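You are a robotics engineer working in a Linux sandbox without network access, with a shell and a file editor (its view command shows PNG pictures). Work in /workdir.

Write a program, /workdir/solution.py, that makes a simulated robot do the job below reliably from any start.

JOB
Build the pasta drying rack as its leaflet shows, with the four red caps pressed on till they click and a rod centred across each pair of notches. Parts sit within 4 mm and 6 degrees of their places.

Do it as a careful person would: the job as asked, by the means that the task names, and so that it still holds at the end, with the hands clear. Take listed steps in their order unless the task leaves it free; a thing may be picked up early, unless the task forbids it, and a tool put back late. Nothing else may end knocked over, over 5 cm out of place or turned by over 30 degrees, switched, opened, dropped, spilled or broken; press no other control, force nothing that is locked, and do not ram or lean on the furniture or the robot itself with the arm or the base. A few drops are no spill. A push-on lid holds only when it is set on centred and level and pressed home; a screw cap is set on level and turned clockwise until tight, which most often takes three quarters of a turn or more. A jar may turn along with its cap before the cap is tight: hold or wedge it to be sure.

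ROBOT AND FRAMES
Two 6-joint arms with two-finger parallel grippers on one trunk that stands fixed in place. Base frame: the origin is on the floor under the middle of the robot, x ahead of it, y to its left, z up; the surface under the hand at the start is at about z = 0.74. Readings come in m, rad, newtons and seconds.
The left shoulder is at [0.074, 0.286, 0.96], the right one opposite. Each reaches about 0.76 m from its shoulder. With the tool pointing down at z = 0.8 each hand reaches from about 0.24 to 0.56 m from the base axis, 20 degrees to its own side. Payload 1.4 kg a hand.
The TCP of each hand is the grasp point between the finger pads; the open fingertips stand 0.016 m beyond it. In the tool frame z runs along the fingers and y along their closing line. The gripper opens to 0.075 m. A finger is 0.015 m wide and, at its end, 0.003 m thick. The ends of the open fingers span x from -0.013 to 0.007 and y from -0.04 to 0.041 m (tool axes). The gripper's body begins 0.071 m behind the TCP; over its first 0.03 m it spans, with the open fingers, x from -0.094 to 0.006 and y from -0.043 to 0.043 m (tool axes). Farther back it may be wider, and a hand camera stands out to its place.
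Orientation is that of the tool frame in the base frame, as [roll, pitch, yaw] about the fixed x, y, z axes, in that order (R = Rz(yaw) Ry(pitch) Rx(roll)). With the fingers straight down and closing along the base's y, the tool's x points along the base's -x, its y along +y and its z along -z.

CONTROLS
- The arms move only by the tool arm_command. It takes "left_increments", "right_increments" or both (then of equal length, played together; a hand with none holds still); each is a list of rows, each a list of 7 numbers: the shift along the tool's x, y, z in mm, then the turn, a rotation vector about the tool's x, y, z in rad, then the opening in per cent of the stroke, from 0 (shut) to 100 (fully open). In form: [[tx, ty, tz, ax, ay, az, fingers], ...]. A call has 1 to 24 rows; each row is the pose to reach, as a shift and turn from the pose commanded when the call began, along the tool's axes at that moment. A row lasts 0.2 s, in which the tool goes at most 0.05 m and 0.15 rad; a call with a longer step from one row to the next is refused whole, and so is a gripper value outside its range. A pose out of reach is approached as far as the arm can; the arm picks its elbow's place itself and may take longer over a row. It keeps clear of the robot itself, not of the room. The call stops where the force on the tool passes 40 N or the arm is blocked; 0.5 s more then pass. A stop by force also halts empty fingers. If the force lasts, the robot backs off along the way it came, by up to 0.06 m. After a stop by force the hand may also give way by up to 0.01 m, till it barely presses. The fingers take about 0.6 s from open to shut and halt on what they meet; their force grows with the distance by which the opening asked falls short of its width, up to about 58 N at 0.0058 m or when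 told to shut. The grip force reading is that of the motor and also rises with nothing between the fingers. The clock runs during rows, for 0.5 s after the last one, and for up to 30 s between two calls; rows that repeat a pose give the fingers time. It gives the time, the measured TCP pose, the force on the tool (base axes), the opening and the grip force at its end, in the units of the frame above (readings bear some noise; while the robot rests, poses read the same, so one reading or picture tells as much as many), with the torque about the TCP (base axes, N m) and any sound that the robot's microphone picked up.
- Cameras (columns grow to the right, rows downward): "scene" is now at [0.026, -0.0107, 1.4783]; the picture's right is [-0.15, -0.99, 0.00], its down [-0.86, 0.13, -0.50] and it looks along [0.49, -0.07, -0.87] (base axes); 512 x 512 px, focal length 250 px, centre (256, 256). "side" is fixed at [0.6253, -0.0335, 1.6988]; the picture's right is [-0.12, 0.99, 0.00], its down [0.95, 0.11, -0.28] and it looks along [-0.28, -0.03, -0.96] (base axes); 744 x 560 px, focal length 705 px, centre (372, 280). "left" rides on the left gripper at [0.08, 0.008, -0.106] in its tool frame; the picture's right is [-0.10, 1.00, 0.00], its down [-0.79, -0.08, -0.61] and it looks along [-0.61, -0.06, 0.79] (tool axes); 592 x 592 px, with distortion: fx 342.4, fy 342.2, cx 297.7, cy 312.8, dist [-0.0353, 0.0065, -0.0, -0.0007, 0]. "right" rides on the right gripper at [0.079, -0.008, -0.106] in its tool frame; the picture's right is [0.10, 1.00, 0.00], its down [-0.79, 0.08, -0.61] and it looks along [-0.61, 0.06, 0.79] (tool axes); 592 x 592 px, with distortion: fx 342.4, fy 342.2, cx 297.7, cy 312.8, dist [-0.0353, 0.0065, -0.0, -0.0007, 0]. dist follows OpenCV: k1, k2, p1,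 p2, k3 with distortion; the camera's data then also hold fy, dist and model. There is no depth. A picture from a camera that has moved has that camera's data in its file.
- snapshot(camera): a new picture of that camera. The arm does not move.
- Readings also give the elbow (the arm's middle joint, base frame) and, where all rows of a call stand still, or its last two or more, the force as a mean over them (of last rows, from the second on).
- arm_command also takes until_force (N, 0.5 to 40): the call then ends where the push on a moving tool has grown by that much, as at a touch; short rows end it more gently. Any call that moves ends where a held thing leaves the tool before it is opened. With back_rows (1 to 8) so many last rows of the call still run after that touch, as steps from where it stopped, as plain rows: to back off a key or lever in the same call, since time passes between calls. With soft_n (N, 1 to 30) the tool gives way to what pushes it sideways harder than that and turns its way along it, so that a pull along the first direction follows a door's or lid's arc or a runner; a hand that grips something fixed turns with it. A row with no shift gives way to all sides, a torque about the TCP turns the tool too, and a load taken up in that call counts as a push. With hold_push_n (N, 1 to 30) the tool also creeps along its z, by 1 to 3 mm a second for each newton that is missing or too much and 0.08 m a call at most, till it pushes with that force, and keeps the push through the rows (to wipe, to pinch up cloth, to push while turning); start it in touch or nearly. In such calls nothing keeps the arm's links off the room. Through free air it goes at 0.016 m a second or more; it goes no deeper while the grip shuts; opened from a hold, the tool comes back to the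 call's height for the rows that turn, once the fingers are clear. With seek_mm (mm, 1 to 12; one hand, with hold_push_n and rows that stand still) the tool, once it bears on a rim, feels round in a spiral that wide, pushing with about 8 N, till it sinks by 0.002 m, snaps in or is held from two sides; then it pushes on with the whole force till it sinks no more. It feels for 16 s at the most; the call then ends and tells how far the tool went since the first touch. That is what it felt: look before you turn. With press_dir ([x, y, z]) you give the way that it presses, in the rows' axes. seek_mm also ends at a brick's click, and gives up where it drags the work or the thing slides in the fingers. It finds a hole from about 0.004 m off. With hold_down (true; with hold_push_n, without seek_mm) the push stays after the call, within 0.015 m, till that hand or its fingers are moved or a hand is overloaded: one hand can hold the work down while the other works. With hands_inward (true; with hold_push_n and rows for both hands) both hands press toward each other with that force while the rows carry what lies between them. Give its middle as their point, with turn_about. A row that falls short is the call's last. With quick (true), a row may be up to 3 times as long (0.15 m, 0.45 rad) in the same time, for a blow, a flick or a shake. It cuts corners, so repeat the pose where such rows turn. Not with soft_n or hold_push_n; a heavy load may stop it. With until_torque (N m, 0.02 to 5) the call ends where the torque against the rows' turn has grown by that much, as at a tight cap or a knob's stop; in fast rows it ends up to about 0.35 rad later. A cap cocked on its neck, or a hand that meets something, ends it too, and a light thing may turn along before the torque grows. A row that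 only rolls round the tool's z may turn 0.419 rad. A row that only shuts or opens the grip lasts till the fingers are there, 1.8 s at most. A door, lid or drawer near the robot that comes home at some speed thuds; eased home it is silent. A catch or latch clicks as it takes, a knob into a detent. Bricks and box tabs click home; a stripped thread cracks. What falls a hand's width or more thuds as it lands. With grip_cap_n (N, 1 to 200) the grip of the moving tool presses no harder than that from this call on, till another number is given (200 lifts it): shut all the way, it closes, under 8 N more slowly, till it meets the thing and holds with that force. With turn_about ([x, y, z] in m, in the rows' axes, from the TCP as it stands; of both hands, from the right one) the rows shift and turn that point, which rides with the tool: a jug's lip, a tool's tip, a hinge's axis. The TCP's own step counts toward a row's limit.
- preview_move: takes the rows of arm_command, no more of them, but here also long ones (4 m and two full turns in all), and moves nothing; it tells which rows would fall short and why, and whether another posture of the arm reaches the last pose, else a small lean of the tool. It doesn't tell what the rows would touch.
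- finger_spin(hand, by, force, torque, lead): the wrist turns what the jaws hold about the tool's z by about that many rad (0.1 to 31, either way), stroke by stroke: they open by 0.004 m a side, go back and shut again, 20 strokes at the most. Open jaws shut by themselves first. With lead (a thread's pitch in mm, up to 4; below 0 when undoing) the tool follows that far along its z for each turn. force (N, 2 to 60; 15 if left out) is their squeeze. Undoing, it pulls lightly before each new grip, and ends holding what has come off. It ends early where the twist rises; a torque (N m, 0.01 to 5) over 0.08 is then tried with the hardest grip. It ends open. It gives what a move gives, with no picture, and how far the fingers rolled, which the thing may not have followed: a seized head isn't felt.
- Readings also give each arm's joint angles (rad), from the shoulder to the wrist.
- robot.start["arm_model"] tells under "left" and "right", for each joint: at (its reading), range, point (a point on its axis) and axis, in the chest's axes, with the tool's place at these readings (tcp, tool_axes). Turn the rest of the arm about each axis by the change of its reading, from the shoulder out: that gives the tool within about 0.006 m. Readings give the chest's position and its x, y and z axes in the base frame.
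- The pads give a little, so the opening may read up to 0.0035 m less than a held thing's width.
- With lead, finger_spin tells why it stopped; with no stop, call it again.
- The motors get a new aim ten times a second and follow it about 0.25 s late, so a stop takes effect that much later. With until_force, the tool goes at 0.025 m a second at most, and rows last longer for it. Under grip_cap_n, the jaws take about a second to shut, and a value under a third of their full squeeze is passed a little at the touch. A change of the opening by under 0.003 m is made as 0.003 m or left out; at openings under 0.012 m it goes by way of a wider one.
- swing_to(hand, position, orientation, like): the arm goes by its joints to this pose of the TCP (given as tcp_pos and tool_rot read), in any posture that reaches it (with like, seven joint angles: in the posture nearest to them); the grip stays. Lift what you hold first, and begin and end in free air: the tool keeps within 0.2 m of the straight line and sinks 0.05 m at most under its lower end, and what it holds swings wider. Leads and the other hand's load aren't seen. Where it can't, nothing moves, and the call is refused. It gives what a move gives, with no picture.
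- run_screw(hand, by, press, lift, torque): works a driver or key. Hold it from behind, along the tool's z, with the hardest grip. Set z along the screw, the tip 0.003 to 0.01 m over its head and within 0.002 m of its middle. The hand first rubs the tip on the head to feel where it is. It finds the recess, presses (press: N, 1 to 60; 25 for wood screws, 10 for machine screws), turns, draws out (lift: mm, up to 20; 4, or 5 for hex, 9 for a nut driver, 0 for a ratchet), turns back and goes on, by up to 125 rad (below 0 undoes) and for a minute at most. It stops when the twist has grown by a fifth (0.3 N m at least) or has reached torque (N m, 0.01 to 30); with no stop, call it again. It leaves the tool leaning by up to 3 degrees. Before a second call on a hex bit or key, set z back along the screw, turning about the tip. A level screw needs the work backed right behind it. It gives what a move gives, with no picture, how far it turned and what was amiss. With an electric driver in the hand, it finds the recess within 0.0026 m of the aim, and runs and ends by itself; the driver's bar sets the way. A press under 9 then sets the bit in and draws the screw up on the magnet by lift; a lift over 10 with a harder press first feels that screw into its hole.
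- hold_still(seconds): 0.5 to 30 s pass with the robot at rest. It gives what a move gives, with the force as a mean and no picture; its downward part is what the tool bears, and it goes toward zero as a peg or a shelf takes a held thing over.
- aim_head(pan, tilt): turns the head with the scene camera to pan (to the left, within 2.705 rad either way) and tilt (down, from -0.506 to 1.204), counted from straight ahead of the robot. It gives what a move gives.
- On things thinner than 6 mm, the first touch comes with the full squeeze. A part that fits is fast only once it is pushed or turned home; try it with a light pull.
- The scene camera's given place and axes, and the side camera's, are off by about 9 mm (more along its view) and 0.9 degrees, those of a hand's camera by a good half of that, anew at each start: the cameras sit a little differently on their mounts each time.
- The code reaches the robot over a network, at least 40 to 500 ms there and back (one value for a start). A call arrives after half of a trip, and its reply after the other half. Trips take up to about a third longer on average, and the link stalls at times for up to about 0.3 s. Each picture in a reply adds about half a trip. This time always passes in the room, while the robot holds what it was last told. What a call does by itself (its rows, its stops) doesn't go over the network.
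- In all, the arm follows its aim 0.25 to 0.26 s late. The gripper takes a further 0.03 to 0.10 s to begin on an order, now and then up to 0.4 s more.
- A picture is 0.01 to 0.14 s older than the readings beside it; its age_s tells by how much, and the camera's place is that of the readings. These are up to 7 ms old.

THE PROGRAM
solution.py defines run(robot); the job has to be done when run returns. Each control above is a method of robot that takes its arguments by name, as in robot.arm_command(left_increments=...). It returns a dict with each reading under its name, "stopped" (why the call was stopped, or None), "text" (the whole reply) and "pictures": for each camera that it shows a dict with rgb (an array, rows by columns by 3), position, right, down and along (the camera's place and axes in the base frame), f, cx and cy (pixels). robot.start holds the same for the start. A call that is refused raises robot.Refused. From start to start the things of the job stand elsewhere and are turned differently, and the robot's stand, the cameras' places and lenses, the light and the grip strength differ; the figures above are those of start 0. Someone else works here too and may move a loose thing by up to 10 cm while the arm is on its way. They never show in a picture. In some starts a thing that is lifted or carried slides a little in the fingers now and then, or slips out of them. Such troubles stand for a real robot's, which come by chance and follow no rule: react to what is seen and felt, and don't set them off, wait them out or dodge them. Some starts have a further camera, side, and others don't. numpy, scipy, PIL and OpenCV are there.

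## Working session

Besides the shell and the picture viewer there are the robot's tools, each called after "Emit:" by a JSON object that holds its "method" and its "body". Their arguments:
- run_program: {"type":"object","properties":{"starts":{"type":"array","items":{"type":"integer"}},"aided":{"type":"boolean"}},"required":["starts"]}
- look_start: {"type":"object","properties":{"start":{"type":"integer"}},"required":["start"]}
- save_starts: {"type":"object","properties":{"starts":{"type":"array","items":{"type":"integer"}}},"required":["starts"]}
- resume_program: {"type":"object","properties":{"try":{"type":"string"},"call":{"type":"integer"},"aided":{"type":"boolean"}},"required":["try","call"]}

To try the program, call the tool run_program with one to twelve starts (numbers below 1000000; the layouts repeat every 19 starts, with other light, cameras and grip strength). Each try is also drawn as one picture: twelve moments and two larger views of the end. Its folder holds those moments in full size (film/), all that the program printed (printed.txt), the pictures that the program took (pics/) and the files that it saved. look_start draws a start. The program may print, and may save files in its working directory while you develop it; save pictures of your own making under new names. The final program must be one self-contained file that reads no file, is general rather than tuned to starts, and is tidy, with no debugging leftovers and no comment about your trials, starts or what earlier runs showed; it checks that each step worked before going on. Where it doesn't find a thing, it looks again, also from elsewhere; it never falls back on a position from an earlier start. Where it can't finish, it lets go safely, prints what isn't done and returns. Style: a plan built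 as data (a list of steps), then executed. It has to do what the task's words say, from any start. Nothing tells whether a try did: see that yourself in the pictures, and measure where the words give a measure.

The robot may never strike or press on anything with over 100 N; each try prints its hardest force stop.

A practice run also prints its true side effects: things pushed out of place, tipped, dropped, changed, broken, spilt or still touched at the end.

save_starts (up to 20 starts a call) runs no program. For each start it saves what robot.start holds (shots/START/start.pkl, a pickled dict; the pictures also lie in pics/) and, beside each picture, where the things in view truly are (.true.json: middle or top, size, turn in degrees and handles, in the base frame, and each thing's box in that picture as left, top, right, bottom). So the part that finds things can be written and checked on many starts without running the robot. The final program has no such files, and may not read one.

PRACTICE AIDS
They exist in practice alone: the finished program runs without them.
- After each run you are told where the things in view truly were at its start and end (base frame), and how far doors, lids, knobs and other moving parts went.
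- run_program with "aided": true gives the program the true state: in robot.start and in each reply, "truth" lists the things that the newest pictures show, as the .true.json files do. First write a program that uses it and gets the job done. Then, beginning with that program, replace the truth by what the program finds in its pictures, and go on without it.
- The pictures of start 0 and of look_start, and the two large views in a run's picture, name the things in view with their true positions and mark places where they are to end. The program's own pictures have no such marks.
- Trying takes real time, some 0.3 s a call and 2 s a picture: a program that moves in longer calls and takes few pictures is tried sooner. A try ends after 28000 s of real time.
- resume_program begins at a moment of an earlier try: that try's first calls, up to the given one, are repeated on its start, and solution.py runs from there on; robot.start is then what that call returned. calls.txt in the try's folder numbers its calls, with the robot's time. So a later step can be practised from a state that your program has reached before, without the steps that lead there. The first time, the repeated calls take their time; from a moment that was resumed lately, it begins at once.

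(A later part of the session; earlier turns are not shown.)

```bash
cd /workdir; cat src/a_geom.py src/b_shapes.py src/c_belief.py
```

```text
"""Builds the pasta drying rack: posts into the base, rails onto the posts, caps onto the pins, rods into the notches.

The hand cameras find the parts. One Kalman filter holds the parts' poses together with the errors of the arms'
readings, so every move is aimed by what was last seen, and every step is checked in a new picture.
"""
import itertools
from collections import namedtuple
from functools import cached_property, partial

import cv2
import numpy as np
from scipy import ndimage
from scipy.sparse.csgraph import dijkstra
from scipy.spatial import ConvexHull

# ---------------------------------------------------------------- poses

UP = np.array([0.0, 0.0, 1.0])


def unit(v):
    return v / np.maximum(np.linalg.norm(v, axis=-1, keepdims=True), 1e-12)


def skew(v):
    return np.array([[0, -v[2], v[1]], [v[2], 0, -v[0]], [-v[1], v[0], 0]])


def shift(x=0.0, y=0.0, z=0.0):
    pose = np.eye(4)
    pose[:3, 3] = x, y, z
    return pose


def turn(axis, angle):
    """Rotation about the x (0), y (1) or z (2) axis."""
    pose, i, j = np.eye(4), (axis + 1) % 3, (axis + 2) % 3
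    pose[i, i] = pose[j, j] = np.cos(angle)
    pose[j, i] = np.sin(angle)
    pose[i, j] = -pose[j, i]
    return pose


def twist(v):
    """The pose with shift v[:3] and rotation vector v[3:]."""
    pose = shift(*v[:3])
    pose[:3, :3] = cv2.Rodrigues(np.array(v[3:], float))[0]
    return pose


def untwist(pose):
    r = pose[:3, :3]
    axis = np.array([r[2, 1] - r[1, 2], r[0, 2] - r[2, 0], r[1, 0] - r[0, 1]]) / 2
    return np.r_[pose[:3, 3], unit(axis) * np.arctan2(np.linalg.norm(axis), (np.trace(r) - 1) / 2)]


def inverse(pose):
    out = np.eye(4)
    out[:3, :3] = pose[:3, :3].T
    out[:3, 3] = -pose[:3, 3] @ pose[:3, :3]
    return out


def carry(pose, points):
    return np.asarray(points) @ pose[:3, :3].T + pose[:3, 3]


def adjoint(pose):
    """Takes a small motion given in a frame's own axes to the same motion about the world's origin."""
    out = np.zeros((6, 6))
    out[:3, :3] = out[3:, 3:] = pose[:3, :3]
    out[:3, 3:] = skew(pose[:3, 3]) @ pose[:3, :3]
    return out


def from_reading(position, angles):
    return shift(*position) @ turn(2, angles[2]) @ turn(1, angles[1]) @ turn(0, angles[0])


def to_angles(pose):
    return [np.arctan2(pose[2, 1], pose[2, 2]), -np.arcsin(pose[2, 0]), np.arctan2(pose[1, 0], pose[0, 0])]


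def heading(v):
    return np.arctan2(v[1], v[0])


def hand_pose(position, yaw, tilt):
    """The tool at a position, facing yaw, its fingers tilted forward from straight down."""
    return shift(*position) @ turn(2, yaw) @ turn(1, np.pi - tilt)


# ---------------------------------------------------------------- arm kinematics

SIDE = {'left': -1, 'right': 1}
JOINT_RANGE = np.array([[-2.58, 3.0], [-1.535, 2.059], [0.035, 3.054], [-1.535, 1.535], [0.035, 3.106],
                        [-2.059, 2.059]])
SHOULDER_OFFSET, UPPER_ARM, FOREARM, FOREARM_OFFSET, WRIST_DROP = 0.02, 0.264, 0.245, 0.06, 0.074
WRIST_TO_TCP = np.array([0.044, 0.0, 0.1663])


def arm_root(hand):
    return shift(0.06, -0.3 * SIDE[hand], 0.96)


def links(hand, q):
    """The frames after each of the six joints, then the tool's."""
    side = SIDE[hand]
    steps = [turn(2, side * q[0]),
             shift(x=SHOULDER_OFFSET) @ turn(1, q[1]),
             shift(z=UPPER_ARM) @ turn(1, q[2] - np.pi / 2),
             shift(FOREARM, 0, FOREARM_OFFSET) @ turn(1, q[3] - np.pi / 2),
             shift(z=-WRIST_DROP) @ turn(0, side * (np.pi / 2 - q[4])),
             turn(2, -side * q[5]),
             turn(1, np.pi) @ shift(*WRIST_TO_TCP)]
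    return list(itertools.accumulate(steps, np.matmul, initial=arm_root(hand)))[1:]


def joint_motions(hand, frames):
    """One column a joint: the motion about the world's origin that a turn of it gives."""
    side = SIDE[hand]
    axes = np.array([sign * frame[:3, k] for frame, k, sign in
                     zip(frames, (2, 1, 1, 1, 0, 2), (side, 1, 1, 1, -side, -side))])
    return np.vstack([np.cross([frame[:3, 3] for frame in frames[:6]], axes).T, axes.T])


def point_motions(hand, q, point):
    """How a point that rides with the tool moves with each joint."""
    motions = joint_motions(hand, links(hand, q))
    return motions[:3] - skew(point) @ motions[3:]


def joints_for(hand, pose):
    """The joint angles for a tool pose, elbow up, or None beyond reach."""
    side = SIDE[hand]
    wrist = carry(pose, -WRIST_TO_TCP) - arm_root(hand)[:3, 3]
    azimuth = heading(wrist)
    m = turn(2, -azimuth) @ pose @ turn(1, np.pi)
    pitch, lean, roll = np.arctan2(m[0, 2], m[2, 2]), -np.arcsin(np.clip(m[1, 2], -1, 1)), np.arctan2(m[1, 0], m[1, 1])
    out = np.hypot(*wrist[:2]) - SHOULDER_OFFSET + WRIST_DROP * np.sin(pitch)
    up = wrist[2] + WRIST_DROP * np.cos(pitch)
    lower = np.hypot(FOREARM, FOREARM_OFFSET)
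    cosine = (out ** 2 + up ** 2 - UPPER_ARM ** 2 - lower ** 2) / (2 * UPPER_ARM * lower)
    if abs(cosine) >= 1:
        return None
    bend = np.arccos(cosine)
    q1 = np.arctan2(out, up) - np.arctan2(lower * np.sin(bend), UPPER_ARM + lower * cosine)
    q2 = bend + np.arctan2(FOREARM_OFFSET, FOREARM)
    return np.array([side * azimuth, q1, q2, pitch - q1 - q2 + np.pi, np.pi / 2 - side * lean, -side * roll])


def joint_room(q):
    """How far the joints are from their limits and the elbow from being stretched out."""
    if q is None:
        return -1.0
    return min((q - JOINT_RANGE[:, 0]).min(), (JOINT_RANGE[:, 1] - q).min(), (q[2] - 0.5) / 2)


# ---------------------------------------------------------------- shapes

TAN, RED, BROWN, BRIGHT, NEAR_TAN, NEAR_RED, OTHER = range(7)


class Solid:
    """A convex piece: corners for its outline, face planes for rays and gaps, and points on its skin."""

    def __init__(self, corners, every=1, spacing=0.007):
        self.corners = np.array(corners, float)
        hull = ConvexHull(self.corners[::every])
        self.planes = np.unique(hull.equations.round(6), axis=0)
        skin = []
        for a, b, c in hull.points[hull.simplices]:
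            n = int(max(np.linalg.norm(b - a), np.linalg.norm(c - a), np.linalg.norm(c - b)) / spacing) + 1
            u, v = np.nonzero(np.add.outer(np.arange(n + 1), np.arange(n + 1)) <= n)
            skin.append(a + np.outer(u / n, b - a) + np.outer(v / n, c - a))
        skin = np.vstack(skin)
        skin = skin[np.argsort(-np.linalg.norm(skin - skin.mean(0), axis=1))]
        self.skin = skin[np.unique(np.floor(skin / spacing), axis=0, return_index=True)[1]]


class Shape:
    """A thing of one colour, made of convex pieces, with round holes (x, y, z, radius) in its top."""

    def __init__(self, colour, solids, holes=()):
        self.colour, self.solids, self.holes = colour, solids, holes
        self.planes = np.vstack([solid.planes for solid in solids])
        self.starts = np.cumsum([0] + [len(solid.planes) for solid in solids[:-1]])
        self.skin = np.vstack([solid.skin for solid in solids])


def box(xs, ys, zs, spacing=0.007):
    return Solid(list(itertools.product(xs, ys, zs)), spacing=spacing)


def circle(radius, z=0.0, n=48):
    angles = np.arange(n) * 2 * np.pi / n
    return np.c_[radius * np.cos(angles), radius * np.sin(angles), np.full(n, z)]


def lathe(*profile, centre=(0, 0, 0), spacing=0.007):
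    """A turned piece with (radius, z) along its profile."""
    return Solid(np.vstack([circle(radius, z) for radius, z in profile]) + centre, 4, spacing)


def tube(radius, low, high):
    return lathe(*[(radius, z) for z in np.linspace(low, high, 5)])


# The base's origin is the middle of its top, a post's its lower shoulder, a rail's and a cap's the middle of the
# underside, a rod's its middle. Posts, caps and rods have their axis along z, rails and the base their length along y.
TABLE_Z = 0.74
BASE_HEIGHT, HOLE_X, HOLE_Y = 0.028, 0.052, 0.110
TENON, POST_BODY, PIN = 0.021, 0.150, 0.034
POST_RADIUS, PIN_RADIUS = 0.009, 0.004
RAIL_HEIGHT, NOTCH_FLOOR, NOTCH_PITCH, NOTCH_WIDTH, CHAMFER = 0.022, 0.011, 0.033, 0.0134, 0.0015
NOTCHES = NOTCH_PITCH * (np.arange(6) - 2.5)
CAP_RADIUS, CAP_HEIGHT = 0.0109, 0.0205
ROD_RADIUS, ROD_LENGTH = 0.006, 0.19
CORNERS = [(x * HOLE_X, y * HOLE_Y) for x, y in ((1, 1), (1, -1), (-1, 1), (-1, -1))]


def tooth(low, high):
    """The stretch of a rail between two notches, or between a notch and the rail's end."""
    tops = [y if abs(y) > HOLE_Y else y + inward * CHAMFER for y, inward in ((low, 1), (high, -1))]
    section = [(y, z) for y in (low, high) for z in (0.0, RAIL_HEIGHT - CHAMFER)] + [(y, RAIL_HEIGHT) for y in tops]
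    return Solid([(x, y, z) for x in (-0.01, 0.01) for y, z in section])


def rail_solids():
    walls = np.r_[-0.122, np.add.outer(NOTCHES, [-NOTCH_WIDTH / 2, NOTCH_WIDTH / 2]).ravel(), 0.122]
    return [box((-0.01, 0.01), (-0.122, 0.122), (0, NOTCH_FLOOR))] + [tooth(*ends) for ends in walls.reshape(-1, 2)]


BASE = Shape(BROWN, [box((-0.07, 0.07), (-0.128, 0.128), (-BASE_HEIGHT, 0), 0.03)],
             [(x, y, 0.0, 0.006) for x, y in CORNERS])
POST = Shape(TAN, [tube(POST_RADIUS, 0, POST_BODY),
                   lathe((0.0045, -TENON), (0.0059, -TENON + 0.002), (0.0059, 0)),
                   lathe((PIN_RADIUS, POST_BODY), (PIN_RADIUS, POST_BODY + PIN - 0.003), (0.002, POST_BODY + PIN))])
RAIL = Shape(BROWN, rail_solids(), [(0.0, y, RAIL_HEIGHT, 0.0044) for y in (-HOLE_Y, HOLE_Y)])
CAP = Shape(RED, [lathe((CAP_RADIUS, 0), (CAP_RADIUS, 0.016), (0.0096, 0.0192), (0.006, 0.0202), (0.002, CAP_HEIGHT))])
ROD = Shape(TAN, [tube(ROD_RADIUS, -ROD_LENGTH / 2, ROD_LENGTH / 2)])

# A finger in the tool's axes, its inner face at y = 0: (z, x of its far edge, thickness) from the tip back.
FINGER_SECTIONS = [(0.016, -0.005, 0.003), (-0.0105, -0.026, 0.0075), (-0.03, -0.05, 0.0155), (-0.042, -0.094, 0.021),
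                   (-0.068, -0.094, 0.026)]
FINGER_TIPS = np.array([[0.0065, -0.039, 0.016], [0.0065, 0.039, 0.016]])
STROKE = 0.075


def finger(side):
    pieces = zip(FINGER_SECTIONS, FINGER_SECTIONS[1:])
    return Shape(OTHER, [Solid([(x, side * y, z) for z, far, thick in ends for x in (far, 0.007) for y in (0, thick)],
                               spacing=0.005 if ends[0][0] > 0 else 0.01) for ends in pieces])


FINGERS = {side: finger(side) for side in (-1, 1)}
PALM = Shape(OTHER, [box((-0.1, 0.007), (-0.043, 0.043), (-0.095, -0.062), 0.012),
                     lathe((0.031, -0.2), (0.031, -0.095), centre=(-0.044, 0, 0), spacing=0.02)])
CAMERA = Shape(OTHER, [Solid(carry(shift(0.087, 0, -0.115) @ turn(1, -0.66),
                                   list(itertools.product((-0.013, 0.013), (-0.022, 0.022), (-0.013, 0.013))))),
                       box((-0.02, 0.07), (-0.012, 0.012), (-0.122, -0.106), 0.012)])
WRIST = Shape(OTHER, [box((-0.035, 0.09), (-0.035, 0.035), (-0.108, 0.035), 0.025)])
LOWER_ARM = Shape(OTHER, [box((-0.03, FOREARM), (-0.035, 0.035), (0.0, 0.095), 0.03)])
UPPER_LINK = Shape(OTHER, [box((-0.04, 0.04), (-0.04, 0.04), (0, UPPER_ARM), 1.0)])
SIGHT_LINE = np.linspace([0.07, 0, -0.09], [0.04, 0, -0.04], 8)
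TABLE = Shape(OTHER, [box((0, 1.2), (-1, 1), (0.6, TABLE_Z), 1.0)])
TRUNK = Shape(OTHER, [box((-0.08, 0.178), (-0.46, 0.46), (0.79, 0.86), 1.0)])
NECK = Shape(OTHER, [lathe((0.05, 0.86), (0.05, 1.5), spacing=1.0)])
PEDESTAL = Shape(OTHER, [lathe((0.06, -0.1), (0.06, 0.04), spacing=1.0)])
# The room that the leaflet takes where it leans behind the base, and the two bars of the rods' cradle.
LEAFLET = Shape(OTHER, [Solid([(x, y, z) for y in (-0.2, 0.3) for x, z in ((0.19, 0), (0.36, 0.3), (0.36, 0))], 1, 1.0)])
CRADLE = Shape(OTHER, [box((x - 0.006, x + 0.006), (-0.08, 0.08), (0, 0.017), 1.0) for x in (-0.06, 0.06)])


def arm_pieces(hand, q, opening, tool=None):
    """The shapes of a hand and its lower arm, each with its pose."""
    frames = links(hand, q)
    tool = frames[-1] if tool is None else tool
    return [(FINGERS[side], tool @ shift(y=side * opening / 2)) for side in FINGERS] + [
        (PALM, tool), (CAMERA, tool), (WRIST, frames[3]), (LOWER_ARM, frames[2])]


class Scene:
    """Shapes at their poses, to cast rays at and to measure gaps to."""

    def __init__(self, pieces):
        self.pieces = pieces
        self.colours = np.array([shape.colour for shape, _ in pieces] + [OTHER])

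    @cached_property
    def boxes(self):
        skins = [carry(pose, shape.skin) for shape, pose in self.pieces]
        return np.array([skin.min(0) for skin in skins]), np.array([skin.max(0) for skin in skins])

    def hit(self, rays):
        """For each ray from the origin the number of the piece that it meets first (-1 for none), and how far off."""
        first, distance = np.full(len(rays), -1), np.full(len(rays), np.inf)
        for number, (shape, pose) in enumerate(self.pieces):
            planes = (shape.planes @ inverse(pose)).astype(np.float32)
            slope = planes[:, :3] @ rays.T.astype(np.float32) + 1e-12
            reach = -planes[:, 3:] / slope
            enter = np.maximum.reduceat(np.where(slope < 0, reach, -np.inf), shape.starts)
            leave = np.minimum.reduceat(np.where(slope > 0, reach, np.inf), shape.starts)
            enter = np.where((enter < leave) & (enter > 0), enter, np.inf).min(0)
            first, distance = np.where(enter < distance, number, first), np.minimum(enter, distance)
        return first, distance

    def gap(self, points, enough=0.03):
        """The least distance of the points from the pieces, if it is less than enough."""
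        lows, highs = self.boxes
        for k in np.nonzero((lows < points.max(0) + enough).all(1) & (highs > points.min(0) - enough).all(1))[0]:
            reach = max(enough, 0.0)
            near = points[((points > lows[k] - reach) & (points < highs[k] + reach)).all(1)]
            if len(near):
                shape, pose = self.pieces[k]
                planes = shape.planes @ inverse(pose)
                enough = min(enough, np.maximum.reduceat(planes[:, :3] @ near.T + planes[:, 3:], shape.starts).min())
        return enough


# ---------------------------------------------------------------- the estimate

def covariance(sigma):
    """From standard deviations, or from a matrix whose columns are the independent errors."""
    return np.diag(np.square(sigma)) if np.ndim(sigma) == 1 else sigma @ sigma.T


class Belief:
    """A Kalman filter over blocks of unknowns."""

    def __init__(self):
        self.mean, self.cov = np.zeros(0), np.zeros((0, 0))

    def save(self):
        return self.mean.copy(), self.cov.copy()

    def restore(self, saved):
        self.mean, self.cov = (array.copy() for array in saved)

    def block(self, sigma):
        """Adds unknowns of mean zero and gives their indices."""
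        index = len(self.mean) + np.arange(len(sigma))
        self.mean, self.cov = np.pad(self.mean, (0, len(sigma))), np.pad(self.cov, (0, len(sigma)))
        self.cov[index, index] = np.square(sigma)
        return index

    def remake(self, index, source, sigma):
        """Lets a block's error be a linear function of the present errors (rows of source), plus new noise."""
        cross = source @ self.cov
        self.cov[index, :], self.cov[:, index] = cross, cross.T
        self.cov[np.ix_(index, index)] = cross @ source.T + covariance(sigma)

    def fade(self, index, keep, sigma):
        """Keeps a share of what is known of a block, and adds new noise."""
        self.mean[index] *= keep
        self.remake(index, np.eye(len(self.mean))[index] * np.reshape(keep, (-1, 1)), sigma)

    def observe(self, misfit, rounds=3):
        """Takes in measurements: misfit() gives their errors in standard deviations, and the errors' derivatives."""
        prior = self.mean.copy()
        for _ in range(rounds):
            error, slope = misfit()
            cross = self.cov @ slope.T
            gain = np.linalg.solve(slope @ cross + np.eye(len(error)), cross.T).T
            self.mean = prior + gain @ (slope @ (self.mean - prior) - error)
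        self.cov -= gain @ cross.T
        self.cov = (self.cov + self.cov.T) / 2

    def tie(self, first, point, second, target, sigma):
        """States that a point of one frame lies at a point of another, within sigma along the other's axes."""
        def misfit():
            (a, slope_a), (b, slope_b) = first.linearised(), second.linearised()
            at = carry(a, point)
            slope = b[:3, :3].T @ np.c_[np.eye(3), -skew(at)] @ (slope_a - slope_b)
            return (carry(inverse(b), at) - target) / sigma, slope / np.reshape(sigma, (3, 1))
        self.observe(misfit, 2)


class Frame:
    """A pose, known more or less well, relative to a parent frame or to the world."""

    def __init__(self, belief, parent, local, sigma):
        self.belief, self.index = belief, belief.block(np.zeros(6))
        self.put(parent, local, sigma)

    def put(self, parent, local, sigma):
        """Starts afresh from this guess."""
        self.parent, self.anchor = parent, local
        self.belief.fade(self.index, 0.0, sigma)

    def loosen(self, sigma, by=0.0):
        self.belief.fade(self.index, 1.0, sigma)
        self.belief.mean[self.index] += by

    def hand_over(self, parent, sigma):
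        """Stays where it is, but goes with another parent from now on."""
        pose, slope = self.linearised()
        above, slope_above = parent.linearised() if parent else (np.eye(4), 0.0)
        self.parent, self.anchor = parent, inverse(above) @ pose
        self.belief.mean[self.index] = 0
        self.belief.remake(self.index, adjoint(inverse(pose)) @ (slope - slope_above), sigma)

    @property
    def local(self):
        return self.anchor @ twist(self.belief.mean[self.index])

    @property
    def pose(self):
        return self.parent.pose @ self.local if self.parent else self.local

    def linearised(self):
        """The pose, and how it moves about the world's origin with each unknown."""
        above, slope = self.parent.linearised() if self.parent else (np.eye(4), np.zeros((6, len(self.belief.mean))))
        pose = above @ self.local
        slope[:, self.index] += adjoint(pose)
        return pose, slope


JOINT_PLAY = np.array([0.0025, 0.0015, 0.0015, 0.0015, 0.0015, 0.0015])
MID_POSTURE = np.array([0.5, 0.4, 1.4, 1.0, 1.57, 0.3])


class Stance:
    """Where a tool truly is at given joint readings. The joints have offsets, scale errors and play."""

    def __init__(self, belief, hand, q, errors=None):
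        self.belief, self.hand, self.q = belief, hand, q
        self.errors = errors or (Frame(belief, None, arm_root(hand), [0.004, 0.004, 0.004, 0.015, 0.025, 0.002]),
                                 belief.block(np.full(6, 0.04)), belief.block(np.full(6, 0.015)))
        self.play = belief.block(JOINT_PLAY)

    def move_to(self, q):
        keep = np.exp(-np.abs(q - self.q) / 0.02 - np.abs(q - self.q).max() / 0.3)
        self.belief.fade(self.play, keep, JOINT_PLAY * np.sqrt(1 - keep ** 2))
        self.q = q

    def true_joints(self, q):
        _, offset, scale = self.errors
        mean = self.belief.mean
        return q + mean[offset] + mean[scale] * (q - MID_POSTURE) + mean[self.play]

    def pose_at(self, q):
        return self.errors[0].pose @ inverse(arm_root(self.hand)) @ links(self.hand, self.true_joints(q))[-1]

    def readings_for(self, pose):
        """The joint readings at which the tool truly has this pose, or None beyond reach."""
        true = joints_for(self.hand, arm_root(self.hand) @ inverse(self.errors[0].pose) @ pose)
        if true is None:
            return None
        return MID_POSTURE + (true - self.true_joints(MID_POSTURE)) / (1 + self.belief.mean[self.errors[2]])

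    @property
    def pose(self):
        return self.pose_at(self.q)

    def linearised(self):
        root, offset, scale = self.errors
        pose, slope = root.linearised()
        lean = pose @ inverse(arm_root(self.hand))
        frames = links(self.hand, self.true_joints(self.q))
        motions = adjoint(lean) @ joint_motions(self.hand, frames)
        slope[:, offset] = slope[:, self.play] = motions
        slope[:, scale] = motions * (self.q - MID_POSTURE)
        return lean @ frames[-1], slope
```

```bash
cd /workdir; cat src/d_view.py src/e_world.py
```

```text
# ---------------------------------------------------------------- pictures

Outline = namedtuple('Outline', 'points normals channels')
Fit = namedtuple('Fit', 'step information matched share outline')
# Up to this distance from the camera, a part may lie in the hand's shade or glare and show no colour.
NEAR = 0.16


def ramp(value, low, high):
    return np.clip((value - low) / (high - low), 0, 1)


def sample(image, pixels, how=cv2.INTER_LINEAR):
    """The image at a two-dimensional array of pixel positions."""
    return cv2.remap(image, pixels.astype(np.float32), None, how, borderMode=cv2.BORDER_REPLICATE)


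def chroma(rgb):
    logs = np.log(cv2.GaussianBlur(rgb.astype(np.float32), (0, 0), 0.9) + 2)
    return logs[..., 0] - logs[..., 1], logs[..., 1] - logs[..., 2], logs.mean(-1)


def colour_cast(rgb):
    """The chroma of the commonest near-grey in a picture of the table."""
    u, v, light = chroma(rgb)
    lit = light > np.percentile(light, 55)
    counts, us, vs = np.histogram2d(u[lit], v[lit], 50, [(-0.25, 0.25)] * 2)
    i, j = np.unravel_index(ndimage.gaussian_filter(counts, 1.5).argmax(), counts.shape)
    return us[i:i + 2].mean(), vs[j:j + 2].mean()


def camera_pose(picture):
    u, _, v = np.linalg.svd(np.array([picture['right'], picture['down'], picture['along']]).T)
    pose = shift(*picture['position'])
    pose[:3, :3] = u @ v
    return pose


class View:
    """A hand camera's picture, with maps of the parts' colours, and the stance that it was taken from."""

    def __init__(self, picture, cast, stance, mount, opening):
        self.picture, self.stance, self.mount, self.opening = picture, stance, mount, opening
        self.rgb = picture['rgb'].astype(np.float32)
        self.size = np.array(self.rgb.shape[1::-1])
        self.focal = np.array([picture['f'], picture.get('fy', picture['f'])])
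        self.centre = np.array([picture['cx'], picture['cy']]) - 0.5
        self.dist = picture.get('dist', np.zeros(5))
        u, v, light = chroma(self.rgb)
        u, v = u - cast[0], v - cast[1]
        tan, red = ramp(v - 1.45 * u, -0.16, -0.09), ramp(u - 1.5 * v, 0.15, 0.35)
        wood = ramp(u + v, 0.15, 0.4) * ramp(u, 0.06, 0.14) * (1 - red)
        dark = ramp(np.percentile(light[::4, ::4], 80) - light, 0.4, 0.7)
        self.maps = np.array([wood * tan, red, wood * (1 - tan), light / 0.7, *np.maximum([wood * tan, red], dark)],
                             np.float32)

    @property
    def pose(self):
        return self.stance.pose @ self.mount.local

    def linearised(self):
        tool, slope = self.stance.linearised()
        pose = tool @ self.mount.local
        slope[:, self.mount.index] += adjoint(pose)
        return pose, slope

    def distort(self, flat):
        x, y = flat[..., 0], flat[..., 1]
        k1, k2, p1, p2, k3 = self.dist
        r = np.minimum(x * x + y * y, 3.0)
        gain = 1 + r * (k1 + r * (k2 + r * k3))
        return np.stack([x * gain + 2 * p1 * x * y + p2 * (r + 2 * x * x),
                         y * gain + p1 * (r + 2 * y * y) + 2 * p2 * x * y], -1)

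    def pixels(self, points):
        """Where points, given in the camera's axes, fall in the picture."""
        return self.distort(points[..., :2] / np.maximum(points[..., 2:], 1e-3)) * self.focal + self.centre

    def rays(self, pixels):
        """The directions of pixels, in the camera's axes."""
        flat = seen = (pixels - self.centre) / self.focal
        for _ in range(5):
            flat = flat + seen - self.distort(flat)
        return unit(np.c_[flat, np.ones(len(flat))])

    def inside(self, pixels, border=4):
        return ((pixels >= border) & (pixels < self.size - border - 1)).all(-1)

    def pixel_motions(self, relative, points):
        """The pixels of a thing's points, and how they move with a small motion of the thing in its own axes."""
        pixels = self.pixels(carry(relative, points))
        moved = [self.pixels(carry(relative @ twist(step), points)) for step in np.eye(6) * 1e-5]
        return pixels, (np.stack(moved, -1) - pixels[..., None]) / 1e-5

    def fingertips(self):
        """The pixels of the two open fingers' tips, in a picture whose background is light throughout."""
        light, tips = self.maps[BRIGHT], []
        tool = inverse(self.mount.local)
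        for tip in FINGER_TIPS:
            x, y = self.pixels(carry(tool, tip)).astype(int)
            patch = np.exp(0.7 * light[y - 45:y + 70, x - 70:x + 70])
            dark = patch < (np.percentile(patch, 3) + np.percentile(patch, 50)) / 2
            labels = ndimage.label(dark)[0]
            rows, columns = np.nonzero(labels == np.bincount(labels[dark]).argmax())
            tips.append([x - 70 + columns[rows < rows.min() + 3].mean(), y - 45 + rows.min() - 1.0])
        return np.array(tips)

    def holes(self):
        """The middles of the dark ellipses in brown wood."""
        red = cv2.GaussianBlur(self.rgb[..., 0], (0, 0), 0.7)
        around = cv2.morphologyEx(red, cv2.MORPH_CLOSE, cv2.getStructuringElement(cv2.MORPH_ELLIPSE, (31, 31)))
        labels, found, ring = ndimage.label(red < 0.55 * around)[0], [], circle(1, n=24)[:, :2]
        for number, window in enumerate(ndimage.find_objects(labels), 1):
            rows, columns = np.nonzero(ndimage.binary_fill_holes(labels[window] == number))
            if not 10 < len(rows) < 900:
                continue
            spots = np.c_[columns + window[1].start, rows + window[0].start]
            spread, axes = np.linalg.eigh(np.cov(spots.T) + np.eye(2) / 12)
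            radii, middle = 2 * np.sqrt(spread), spots.mean(0)
            wood = middle + ring * (1.15 * radii + 2) @ axes.T
            if (len(rows) > 0.85 * np.pi * radii.prod() and radii[1] < 3.5 * radii[0] and self.inside(wood, 0).all()
                    and np.mean(sample(self.maps[BROWN], wood[None]) > 0.3) > 0.85):
                normals = unit(ring / radii @ axes.T)
                rim = middle + ring * radii @ axes.T
                rim += normals * self.edges(rim, normals)[0][:, None]
                found.append(cv2.fitEllipse(rim.astype(np.float32))[0])
        return np.array(found).reshape(-1, 2)

    def edges(self, pixels, normals):
        """Along each normal, the offset of the nearest clear change of colour, and its steepness."""
        steps, across = np.arange(-4, 4.1, 0.5), normals[:, ::-1] * [1, -1]
        line = pixels[:, None] + normals[:, None] * steps[:, None]
        profile = sum(sample(self.rgb, line + k * across[:, None], cv2.INTER_CUBIC) for k in (-1, 0, 1)) / 3
        steep, steps = np.linalg.norm(profile[:, 2:] - profile[:, :-2], axis=2), steps[2:-2]
        before, here, after = steep[:, :-2], steep[:, 1:-1], steep[:, 2:]
        peaks = here * ((here >= before) & (here > after))
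        best = np.arange(len(pixels)), (peaks * np.exp(-steps ** 2 / 8)).argmax(1)
        curve = np.maximum(2 * here[best] - before[best] - after[best], 1e-6)
        return steps[best[1]] + np.clip(0.25 * (after[best] - before[best]) / curve, -0.25, 0.25), peaks[best]

    def contrast(self, pixels, outline, reach):
        """How much more of the expected colour lies just inside an outline than just outside it."""
        def look(at):
            x, y = np.moveaxis(np.clip(np.rint(at).astype(int), 0, self.size - 1), -1, 0)
            return self.maps[outline.channels, y, x]
        return np.clip(look(pixels - reach * outline.normals) - look(pixels + reach * outline.normals), -1, 1)

    def shade(self, pixels, outline, reach):
        """How much darker it is inside an outline of brown wood, which may be black in the shade, than outside."""
        return -self.contrast(pixels, outline._replace(channels=BRIGHT), reach) * (outline.channels == BROWN)

    def parts_colours(self, pixels, outline):
        """Whether the colour changes across an outline as it should."""
        return (self.contrast(pixels, outline, 2) > 0.2) | (self.shade(pixels, outline, 2) > 0.6)

    def outline(self, shape, relative, others):
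        """Points on the edges of a shape that should show clearly among other pieces, all in the camera's axes."""
        loops = [(circle(r, z) + [x, y, 0], BRIGHT) for x, y, z, r in shape.holes]
        loops += [(solid.corners, shape.colour) for solid in shape.solids]
        points, normals, channels = [np.zeros((0, 3))], [np.zeros((0, 2))], []
        for corners, channel in loops:
            corners = corners[carry(relative, corners)[:, 2] > 0.02]
            if len(corners) < 3:
                continue
            seen = carry(relative, corners)
            flat = seen[:, :2] / seen[:, 2:]
            ring = cv2.convexHull(flat.astype(np.float32), returnPoints=False).ravel()
            ring = np.r_[ring, ring[0]]
            lengths = np.linalg.norm(np.diff(flat[ring], axis=0), axis=1) * self.focal[0]
            marks = np.r_[0, np.cumsum(np.minimum(np.minimum(lengths / 2, 4 + lengths / 10), 60))]
            at = np.arange(0.5, marks[-1] - 0.01)
            here, ahead = (np.stack([np.interp(at + d, marks, c) for c in corners[ring].T], 1) for d in (0, 0.01))
            along = self.pixels(carry(relative, ahead)) - self.pixels(carry(relative, here))
            points.append(here)
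            normals.append(unit(along[:, ::-1] * [1, -1]) * (-1 if channel == BRIGHT else 1))
            channels += [channel] * len(at)
        points, normals, channels = np.vstack(points), np.vstack(normals), np.array(channels, int)
        pixels, distance = self.pixels(carry(relative, points)), np.linalg.norm(carry(relative, points), axis=1)
        keep = self.inside(pixels)
        points, normals, channels, pixels, distance = (a[keep] for a in (points, normals, channels, pixels, distance))
        if not keep.any():
            return Outline(points, normals, channels)
        scene = Scene([(shape, relative)] + others)
        within, _ = scene.hit(self.rays(pixels - 2 * normals))
        beyond, depth = scene.hit(self.rays(pixels + 3 * normals))
        free = (scene.colours[beyond] != shape.colour) & (depth > distance - 0.012)
        keep = (within == 0) & np.where(channels == BRIGHT, beyond == 0, free)
        near = (channels < BROWN) & (distance < NEAR) & (depth > distance + 0.02) & (scene.colours[beyond] == OTHER)
        channels[near] += NEAR_TAN
        return Outline(points[keep], normals[keep], channels[keep])

    def fit(self, shape, relative, spread, others):
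        """Fits a shape to the picture. Its pose may differ from relative by spread @ step, for a step of about unit
        size. Gives None where too little of it is in sight."""
        outline = self.outline(shape, relative, others)
        if len(outline.points) < 12:
            return None
        fit = self.refine(shape, relative, spread, others, rough_step([(self, relative, outline)], spread))
        if not fit or fit.share < 0.92:
            stay = self.refine(shape, relative, spread, others, np.zeros(6))
            fit = stay if not fit or stay and stay.share > fit.share else fit
        return fit

    def refine(self, shape, relative, spread, others, step):
        """Draws a shape's outline onto the edges next to it. Blur may swell the outline and the holes a little."""
        for _ in range(2):
            outline = self.outline(shape, relative @ twist(spread @ step), others)
            if len(outline.points) < 12:
                return None
            pixels, motions = self.pixel_motions(relative @ twist(spread @ step), outline.points)
            offsets, steepness = self.edges(pixels, outline.normals)
            clear = (steepness > 2.5) & self.parts_colours(pixels + outline.normals * offsets[:, None], outline)
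            clear |= (steepness > 8) & (outline.channels >= NEAR_TAN)
            slope = np.einsum('ni,nij->nj', outline.normals, motions) @ spread
            swell = 0.3 * np.c_[outline.channels == BRIGHT, outline.channels != BRIGHT]
            offsets, slope = offsets + slope @ step, np.c_[slope, swell]
            unknown, noise = np.r_[step, 0, 0], 0.2 * np.sqrt(max(1, clear.sum() / 15))
            for width in (3.0, 2.0, 1.5, 1.2, 1.2):
                weight = clear * np.maximum(1 - ((offsets - slope @ unknown) / width) ** 2, 0) ** 2 / noise ** 2
                normal = slope.T * weight @ slope + np.eye(8)
                unknown = np.linalg.solve(normal, slope.T * weight @ offsets)
            step = unknown[:6]
        matched = clear & (np.abs(offsets - slope @ unknown) < 0.8)
        return Fit(step, np.linalg.inv(np.linalg.inv(normal)[:6, :6]), matched.sum(), matched.mean(), outline)


def rough_step(sights, spread):
    """The step at which a shape's outline best parts its colour from the surroundings, by a narrowing search. Each
    sight is a view with the shape's pose and outline in it."""
    probes, doubts = [], []
    for view, relative, outline in sights:
        outline = Outline(*(field[::len(field) * len(sights) // 160 + 1] for field in outline))
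        pixels, motions = view.pixel_motions(relative, outline.points)
        probes.append((view, outline, pixels, motions @ spread))
        doubts += list(np.linalg.norm(np.einsum('ni,nij->nj', outline.normals, motions @ spread), axis=1))
    best, width, doubt, random = np.zeros((1, 6)), 1.6, np.percentile(doubts, 90), np.random.default_rng(0)
    while width * doubt > 0.7:
        steps = np.vstack([best, best[random.integers(len(best), size=900)] + width * random.normal(size=(900, 6))])
        score, reach = 0.0, np.clip(0.4 * width * doubt, 1.5, 5)
        for view, outline, pixels, motions in probes:
            moved = pixels + np.einsum('nij,hj->hni', motions, steps, optimize=True)
            score += (view.contrast(moved, outline, reach) + 0.6 * view.shade(moved, outline, reach)).sum(1)
        best, width = steps[np.argsort(0.004 * (steps ** 2).sum(1) - score / len(doubts))[:12]], width * 0.55
    return best[0]

# ---------------------------------------------------------------- the parts and where they are

class Trouble(Exception):
    """A step did not work out."""


class Part(Frame):
    """A part of the rack. Its seat is the place in the rack that it has been put in, if any."""

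    def __init__(self, belief, kind, local, sigma):
        super().__init__(belief, None, local, sigma)
        self.kind, self.shape, self.seat, self.origin = kind, kind.shape, None, local


# How a kind of part lies about: its pose at x = y = yaw = 0, how far that may be off, and its footprint from above
# (the heights to look at, half its length along x and y, and the width of the free border round it), and how much of
# its outline must show for it to be believed.
Kind = namedtuple('Kind', 'name count shape rest sigma heights half border agreement')
BASES = Kind('base', 1, BASE, shift(z=TABLE_Z + BASE_HEIGHT), [0.006, 0.006, 2e-4, 0.001, 0.001, 0.04],
             [TABLE_Z + BASE_HEIGHT], (0.07, 0.128), 0.02, 0.55)
POSTS = Kind('post', 4, POST, shift(z=TABLE_Z + 0.006 + TENON), [0.004, 0.004, 0.001, 0.015, 0.015, 1e-4],
< truncated lines 268-272 >
...     [TABLE_Z + 0.008], (0.009, 0.122), 0.024, 0.6)
CAPS = Kind('cap', 4, CAP, shift(z=TABLE_Z), [0.004, 0.004, 2e-4, 0.002, 0.002, 1e-4],
            [TABLE_Z + 0.009], (0.008, 0.008), 0.016, 0.86)

ANY_WAY = np.repeat([0.003, 0.03], 3)
CELL = 0.002
GRID = np.stack(np.meshgrid(np.arange(0.1, 0.8, CELL), np.arange(-0.56, 0.56, CELL), indexing='ij'), -1)


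def footprint(kind, yaw):
    """A filter that answers with 1 to a part of this kind with nothing of its colour round it."""
    reach = int((np.hypot(*kind.half) + kind.border) / CELL) + 1
    spots = np.stack(np.meshgrid(*[np.arange(-reach, reach + 1) * CELL] * 2, indexing='ij'), -1)
    outside = (np.abs(spots @ turn(2, yaw)[:2, :2]) - kind.half).max(-1)
    inner, border = outside < 0, (outside > kind.border / 3) & (outside < kind.border)
    return (inner / inner.sum() - border / border.sum()).astype(np.float32)


class World:
    """The parts found so far, the other things to keep clear of, and the ways to keep track of them."""

    def __init__(self):
        self.belief, self.parts, self.seated, self.arms = Belief(), [], {}, {}
        self.furniture, self.headroom, self.lost, self.worktop, self.searches = [], [], [], None, 0
        self.fixtures = [(shape, np.eye(4)) for shape in (TABLE, TRUNK, NECK)]
        self.fixtures += [(PEDESTAL, arm_root(hand)) for hand in SIDE]

    def all(self, kind):
        return [part for part in self.parts if part.kind is kind]

    @property
    def base(self):
        return self.seated['base']

    def lose(self, part):
        """Takes a part off the list till it is found again. What stands on the base goes with it."""
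        if part is not self.base:
            part.hand_over(None, np.zeros(6))
        gone = self.seated.values() if part is self.base else [part]
        self.parts = [other for other in self.parts if other not in gone]
        self.lost.append(part)

    def pieces(self, without=()):
        return [(part.shape, part.pose) for part in self.parts if part not in without] + self.furniture + self.fixtures

    def surroundings(self, view, without=()):
        """All that may hide something in a view, in the camera's axes."""
        pieces = self.pieces(without)
        for arm in self.arms.values():
            stance, opening = (view.stance, view.opening) if arm.hand == view.stance.hand else (arm.stance, arm.opening)
            own = arm_pieces(arm.hand, stance.true_joints(stance.q), opening, stance.pose)
            pieces += [piece for piece in own if piece[0] is not CAMERA or stance is not view.stance]
        to_camera = inverse(view.pose)
        return [(shape, to_camera @ pose) for shape, pose in pieces]

    def try_fit(self, view, part):
        """Fits a part in a view. Also gives how the unknowns follow the fit."""
        (camera, camera_slope), (pose, slope) = view.linearised(), part.linearised()
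        slope = adjoint(inverse(pose)) @ (slope - camera_slope)
        cross = self.belief.cov @ slope.T
        spread = np.linalg.cholesky(slope @ cross + covariance(np.repeat([1e-4, 1e-3], 3)))
        fit = view.fit(part.shape, inverse(camera) @ pose, spread, self.surroundings(view, [part]))
        return fit, np.linalg.solve(spread, cross.T).T

    def take_in(self, view, parts):
        """Updates the estimate from how some parts show in a view, the clearest first. Gives the fits, by part."""
        if len(parts) > 1:
            fits = [(self.try_fit(view, part)[0], part) for part in parts]
            parts = [part for _, part in sorted(((fit.matched * fit.share ** 4, part) for fit, part in fits if fit),
                                                key=lambda pair: -pair[0])]
        fits = {}
        for part in parts:
            fit, gain = self.try_fit(view, part)
            if fit and fit.share > 0.5 and fit.step @ fit.step < 40:
                self.belief.mean += gain @ fit.step
                self.belief.cov -= gain @ (np.eye(6) - np.linalg.inv(fit.information)) @ gain.T
                fits[part] = fit
            elif fit:
                fits[part] = fit._replace(matched=0, share=0.0)
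        return fits

    def track(self, view, parts, *doubts):
        """Follows some parts in a view. Each doubt is a function that lets them have shifted; it is taken up where
        that explains the view better. Tells for each part that is in sight whether it is there."""
        before, best = self.belief.save(), None
        for doubt in (None, *doubts):
            self.belief.restore(before)
            if doubt:
                doubt()
            fits = self.take_in(view, parts)
            matched = sum(fit.matched for fit in fits.values())
            share = matched / max(sum(len(fit.outline.points) for fit in fits.values()), 1)
            note('   track', doubt is not None, round(share, 2), [(p.kind.name, f.matched, round(f.share, 2)) for p, f in fits.items()]) if VERBOSE else 0  #dev
            if not best or share > best[0] + 0.03 and matched > best[1] + 4:
                best = share, matched, fits, self.belief.save()
            if share > 0.88 and (doubt or len(fits) > 1):
                break
        self.belief.restore(best[3])
        return {part: fit.matched > 0 for part, fit in best[2].items()}

    # ------------------------------------------------------------ finding the parts

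    def take_fingertips(self, view):
        """Corrects a camera's place on its hand by where the fingertips show."""
        seen = view.fingertips()

        def misfit():
            relative = inverse(view.mount.local)
            pixels, motions = view.pixel_motions(relative, FINGER_TIPS)
            slope = np.zeros((4, len(self.belief.mean)))
            slope[:, view.mount.index] = -motions.reshape(4, 6) @ adjoint(view.mount.local)
            return (pixels - seen).ravel() / 0.6, slope / 0.6
        self.belief.observe(misfit)

    @staticmethod
    def base_holes(view):
        """The pixels of the base's four holes in the order of CORNERS, and the base's pose, or None."""
        pixels, camera = view.holes(), view.pose
        rays = view.rays(pixels) @ camera[:3, :3].T
        spots = (camera[:3, 3] + rays * ((BASES.rest[2, 3] - camera[2, 3]) / rays[:, 2:]))[:, :2] @ [1, 1j]
        model, options = np.array(CORNERS) @ [1, 1j], []
        for first, second in itertools.permutations(range(len(spots)), 2):
            scale = (spots[first] - spots[second]) / (model[0] - model[1])
            order = np.abs(spots[first] + scale * (model - model[0])[:, None] - spots).argmin(1)
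            four = spots[order]
            scale = np.vdot(model, four) / np.vdot(model, model)
            error = np.abs(four.mean() + scale * model - four).max()
            if error < 0.018 and 0.7 < abs(scale) < 1.4 and scale.real > 0:
                mix = np.random.default_rng(0).dirichlet(np.ones(4), 100)
                if sample(view.maps[BROWN], (mix @ pixels[order])[None]).mean() > 0.65:
                    pose = shift(four.mean().real, four.mean().imag) @ turn(2, np.angle(scale)) @ BASES.rest
                    options.append((error, pixels[order], pose))
        return min(options, key=lambda option: option[0])[1:] if options else None

    def calibrate(self, sightings):
        """Finds the base and the arms' errors together, from views with the pixels of the base's holes."""
        points, trust = np.c_[CORNERS, np.zeros(4)], iter([1e3, 1e3, 20, 5, 2, 1, 1, 1])

        def misfit():
            errors, slopes, (pose, slope) = [], [], self.base.linearised()
            for view, seen in sightings:
                camera, camera_slope = view.linearised()
                pixels, motions = view.pixel_motions(inverse(camera) @ pose, points)
                errors.append((pixels - seen).ravel())
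                slopes.append(motions.reshape(8, 6) @ adjoint(inverse(pose)) @ (slope - camera_slope))
            errors = np.concatenate(errors)
            noise = 0.25 * np.hypot(1, errors / next(trust))
            return errors / noise, np.vstack(slopes) / noise[:, None]
        self.belief.observe(misfit, 7)
        return np.mean(np.abs(misfit()[0]) < 2.5) > 0.9

    def add_furniture(self):
        """Notes the block that the posts stand in, the rods' cradle and the leaflet."""
        feet = np.array([post.pose[:3, 3] for post in self.all(POSTS)])
        row = np.linalg.svd(feet - feet.mean(0))[2][0]
        block = box((-0.108, 0.108), (-0.022, 0.022), (TABLE_Z - POSTS.rest[2, 3], 0), 1.0)
        rods = np.median([rod.pose for rod in self.all(RODS)], 0)
        self.furniture = [(Shape(OTHER, [block]), shift(*feet.mean(0)) @ turn(2, heading(row))),
                          (CRADLE, shift(*rods[:2, 3], TABLE_Z) @ turn(2, heading(rods[:, 2]))),
                          (LEAFLET, shift(*self.base.pose[:2, 3], TABLE_Z))]

    def from_above(self, views, colour, heights):
        """For each cell of the table, how much of a colour the views show there that no known thing accounts for."""
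        total, weight = np.zeros((2,) + GRID.shape[:2], np.float32)
        for view in views:
            coarse = np.stack(np.meshgrid(*[np.arange(2, n, 5) for n in view.size]), -1)
            scene = Scene(self.surroundings(view))
            first, depth = scene.hit(view.rays(coarse.reshape(-1, 2)))
            depth = np.where(scene.colours[first] == colour, 0, np.minimum(depth, 9)).astype(np.float32)
            depth = cv2.erode(depth.reshape(coarse.shape[:2]), np.ones((2, 2)))
            for z in heights:
                seen = carry(inverse(view.pose), np.dstack([GRID, np.full(GRID.shape[:2], z)]))
                pixels, distance = view.pixels(seen), np.linalg.norm(seen, axis=-1)
                free = sample(depth, (pixels - 2) / 5, cv2.INTER_NEAREST) > distance - 0.02
                share = free * view.inside(pixels) / distance ** 2
                total += share * sample(view.maps[colour], pixels)
                weight += share
        return total / (weight + 0.5 * len(heights))

    def candidates(self, views, kind):
        """Poses at which the views show something like an unknown part of this kind, the best first."""
        seen = self.from_above(views, kind.shape.colour, kind.heights)
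        yaws = np.radians(np.arange(-88, 91, 2)) if kind.half[0] != kind.half[1] else [0.0]
        best, best_yaw = np.full((2,) + seen.shape, -1.0)
        for yaw in yaws:
            score = cv2.filter2D(seen, -1, footprint(kind, yaw), borderType=cv2.BORDER_CONSTANT)
            best, best_yaw = np.maximum(best, score), np.where(score > best, yaw, best_yaw)
        found = []
        while best.max() > 0.3 and len(found) < kind.count + 4:
            cell = np.unravel_index(best.argmax(), best.shape)
            found.append(shift(*GRID[cell]) @ turn(2, best_yaw[cell]) @ kind.rest)
            offsets = np.abs((GRID - GRID[cell]) @ turn(2, best_yaw[cell])[:2, :2])
            best[(offsets < np.multiply(kind.half, 1.5) + 0.01).all(-1)] = -1
        return found

    def align(self, views, part, sigma):
        """Shifts a newly found part to where all the views together best show it."""
        sights, spread = [], np.diag(sigma)
        for view in views:
            relative = inverse(view.pose) @ part.pose
            outline = view.outline(part.shape, relative, self.surroundings(view, [part]))
            sights += [(view, relative, outline)] if len(outline.points) else []
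        if sights:
            part.anchor = part.pose @ twist(spread @ rough_step(sights, spread))

    def agreement(self, views, part):
        """The share of a part's outline that the views bear out."""
        fits = [fit for fit, _ in (self.try_fit(view, part) for view in views) if fit]
        return sum(fit.matched for fit in fits) / max(sum(len(fit.outline.points) for fit in fits), 40)

    def discover(self, views, kind):
        """Adds the parts of a kind that the views show and that are not known yet. They are fitted together, as they
        hide each other, and afresh in each round, so that a wrong guess leaves no trace in the estimate."""
        wanted, known, good, wrong = kind.count - len(self.all(kind)), list(self.parts), [], []
        before = self.belief.save()
        for last in [False] * 8 + [True] if wanted else ():
            guesses = [pose for pose in ([] if last else self.candidates(views, kind))
                       if sum(np.linalg.norm(pose[:3, 3] - spot) < 0.008 for spot in wrong) < 2]
            poses = ([part.pose for part in good] + guesses)[:wanted]
            self.belief.restore(before)
            new = [Part(self.belief, kind, pose, np.multiply(kind.sigma, 0.5)) for pose in poses]
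            self.parts = known + new
            note(' raw', *[mm(part.pose[:2, 3]) for part in new]) if VERBOSE else 0  #dev
            for part in new[len(good):] * 2:
                self.align(views, part, kind.sigma)
            note(' aligned', *[mm(part.pose[:2, 3]) for part in new]) if VERBOSE else 0  #dev
            for view, part in itertools.product(views, new):
                self.take_in(view, [part])
            shares = [self.agreement(views, part) for part in new]
            note(kind.name, *[(mm(part.pose[:2, 3]), round(float(share), 2)) for part, share in zip(new, shares)])  #dev
            settled, good = len(good) == len(new), [part for part, share in zip(new, shares) if share > kind.agreement]
            wrong += [pose[:3, 3] for pose, part in zip(poses, new) if part not in good]
            self.parts = known + good
            if settled or len(good) == wanted:
                return

    def find_again(self, views, part):
        """Tries a lost part where it last was and wherever the views show something like it. Tells if it is found."""
        kind, known, before, options = part.kind, self.parts, self.belief.save(), []
        guesses = [(part.pose, kind.sigma if kind is BASES else ANY_WAY)]
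        guesses += [(pose, kind.sigma) for pose in self.candidates(views, kind)[:3]]
        self.parts = known + (list(self.seated.values()) if kind is BASES else [part])
        for pose, sigma in guesses:
            self.belief.restore(before)
            part.put(None, pose, np.multiply(sigma, 0.5))
            for _ in range(2):
                self.align(views, part, sigma)
            for view in views:
                self.take_in(view, [part])
            options.append((self.agreement(views, part), part.anchor, self.belief.save()))
            note('  guess', mm(untwist(pose)), mm(untwist(part.pose)), options[-1][0])  #dev
        share, anchor, saved = max(options, key=lambda option: option[0])
        found = share > max(kind.agreement, 0.7)
        part.anchor = anchor if found else guesses[0][0]
        self.belief.restore(saved if found else before)
        if found:
            self.lost.remove(part)
        else:
            self.parts = known
            part.put(None, *guesses[0])
        return found
```

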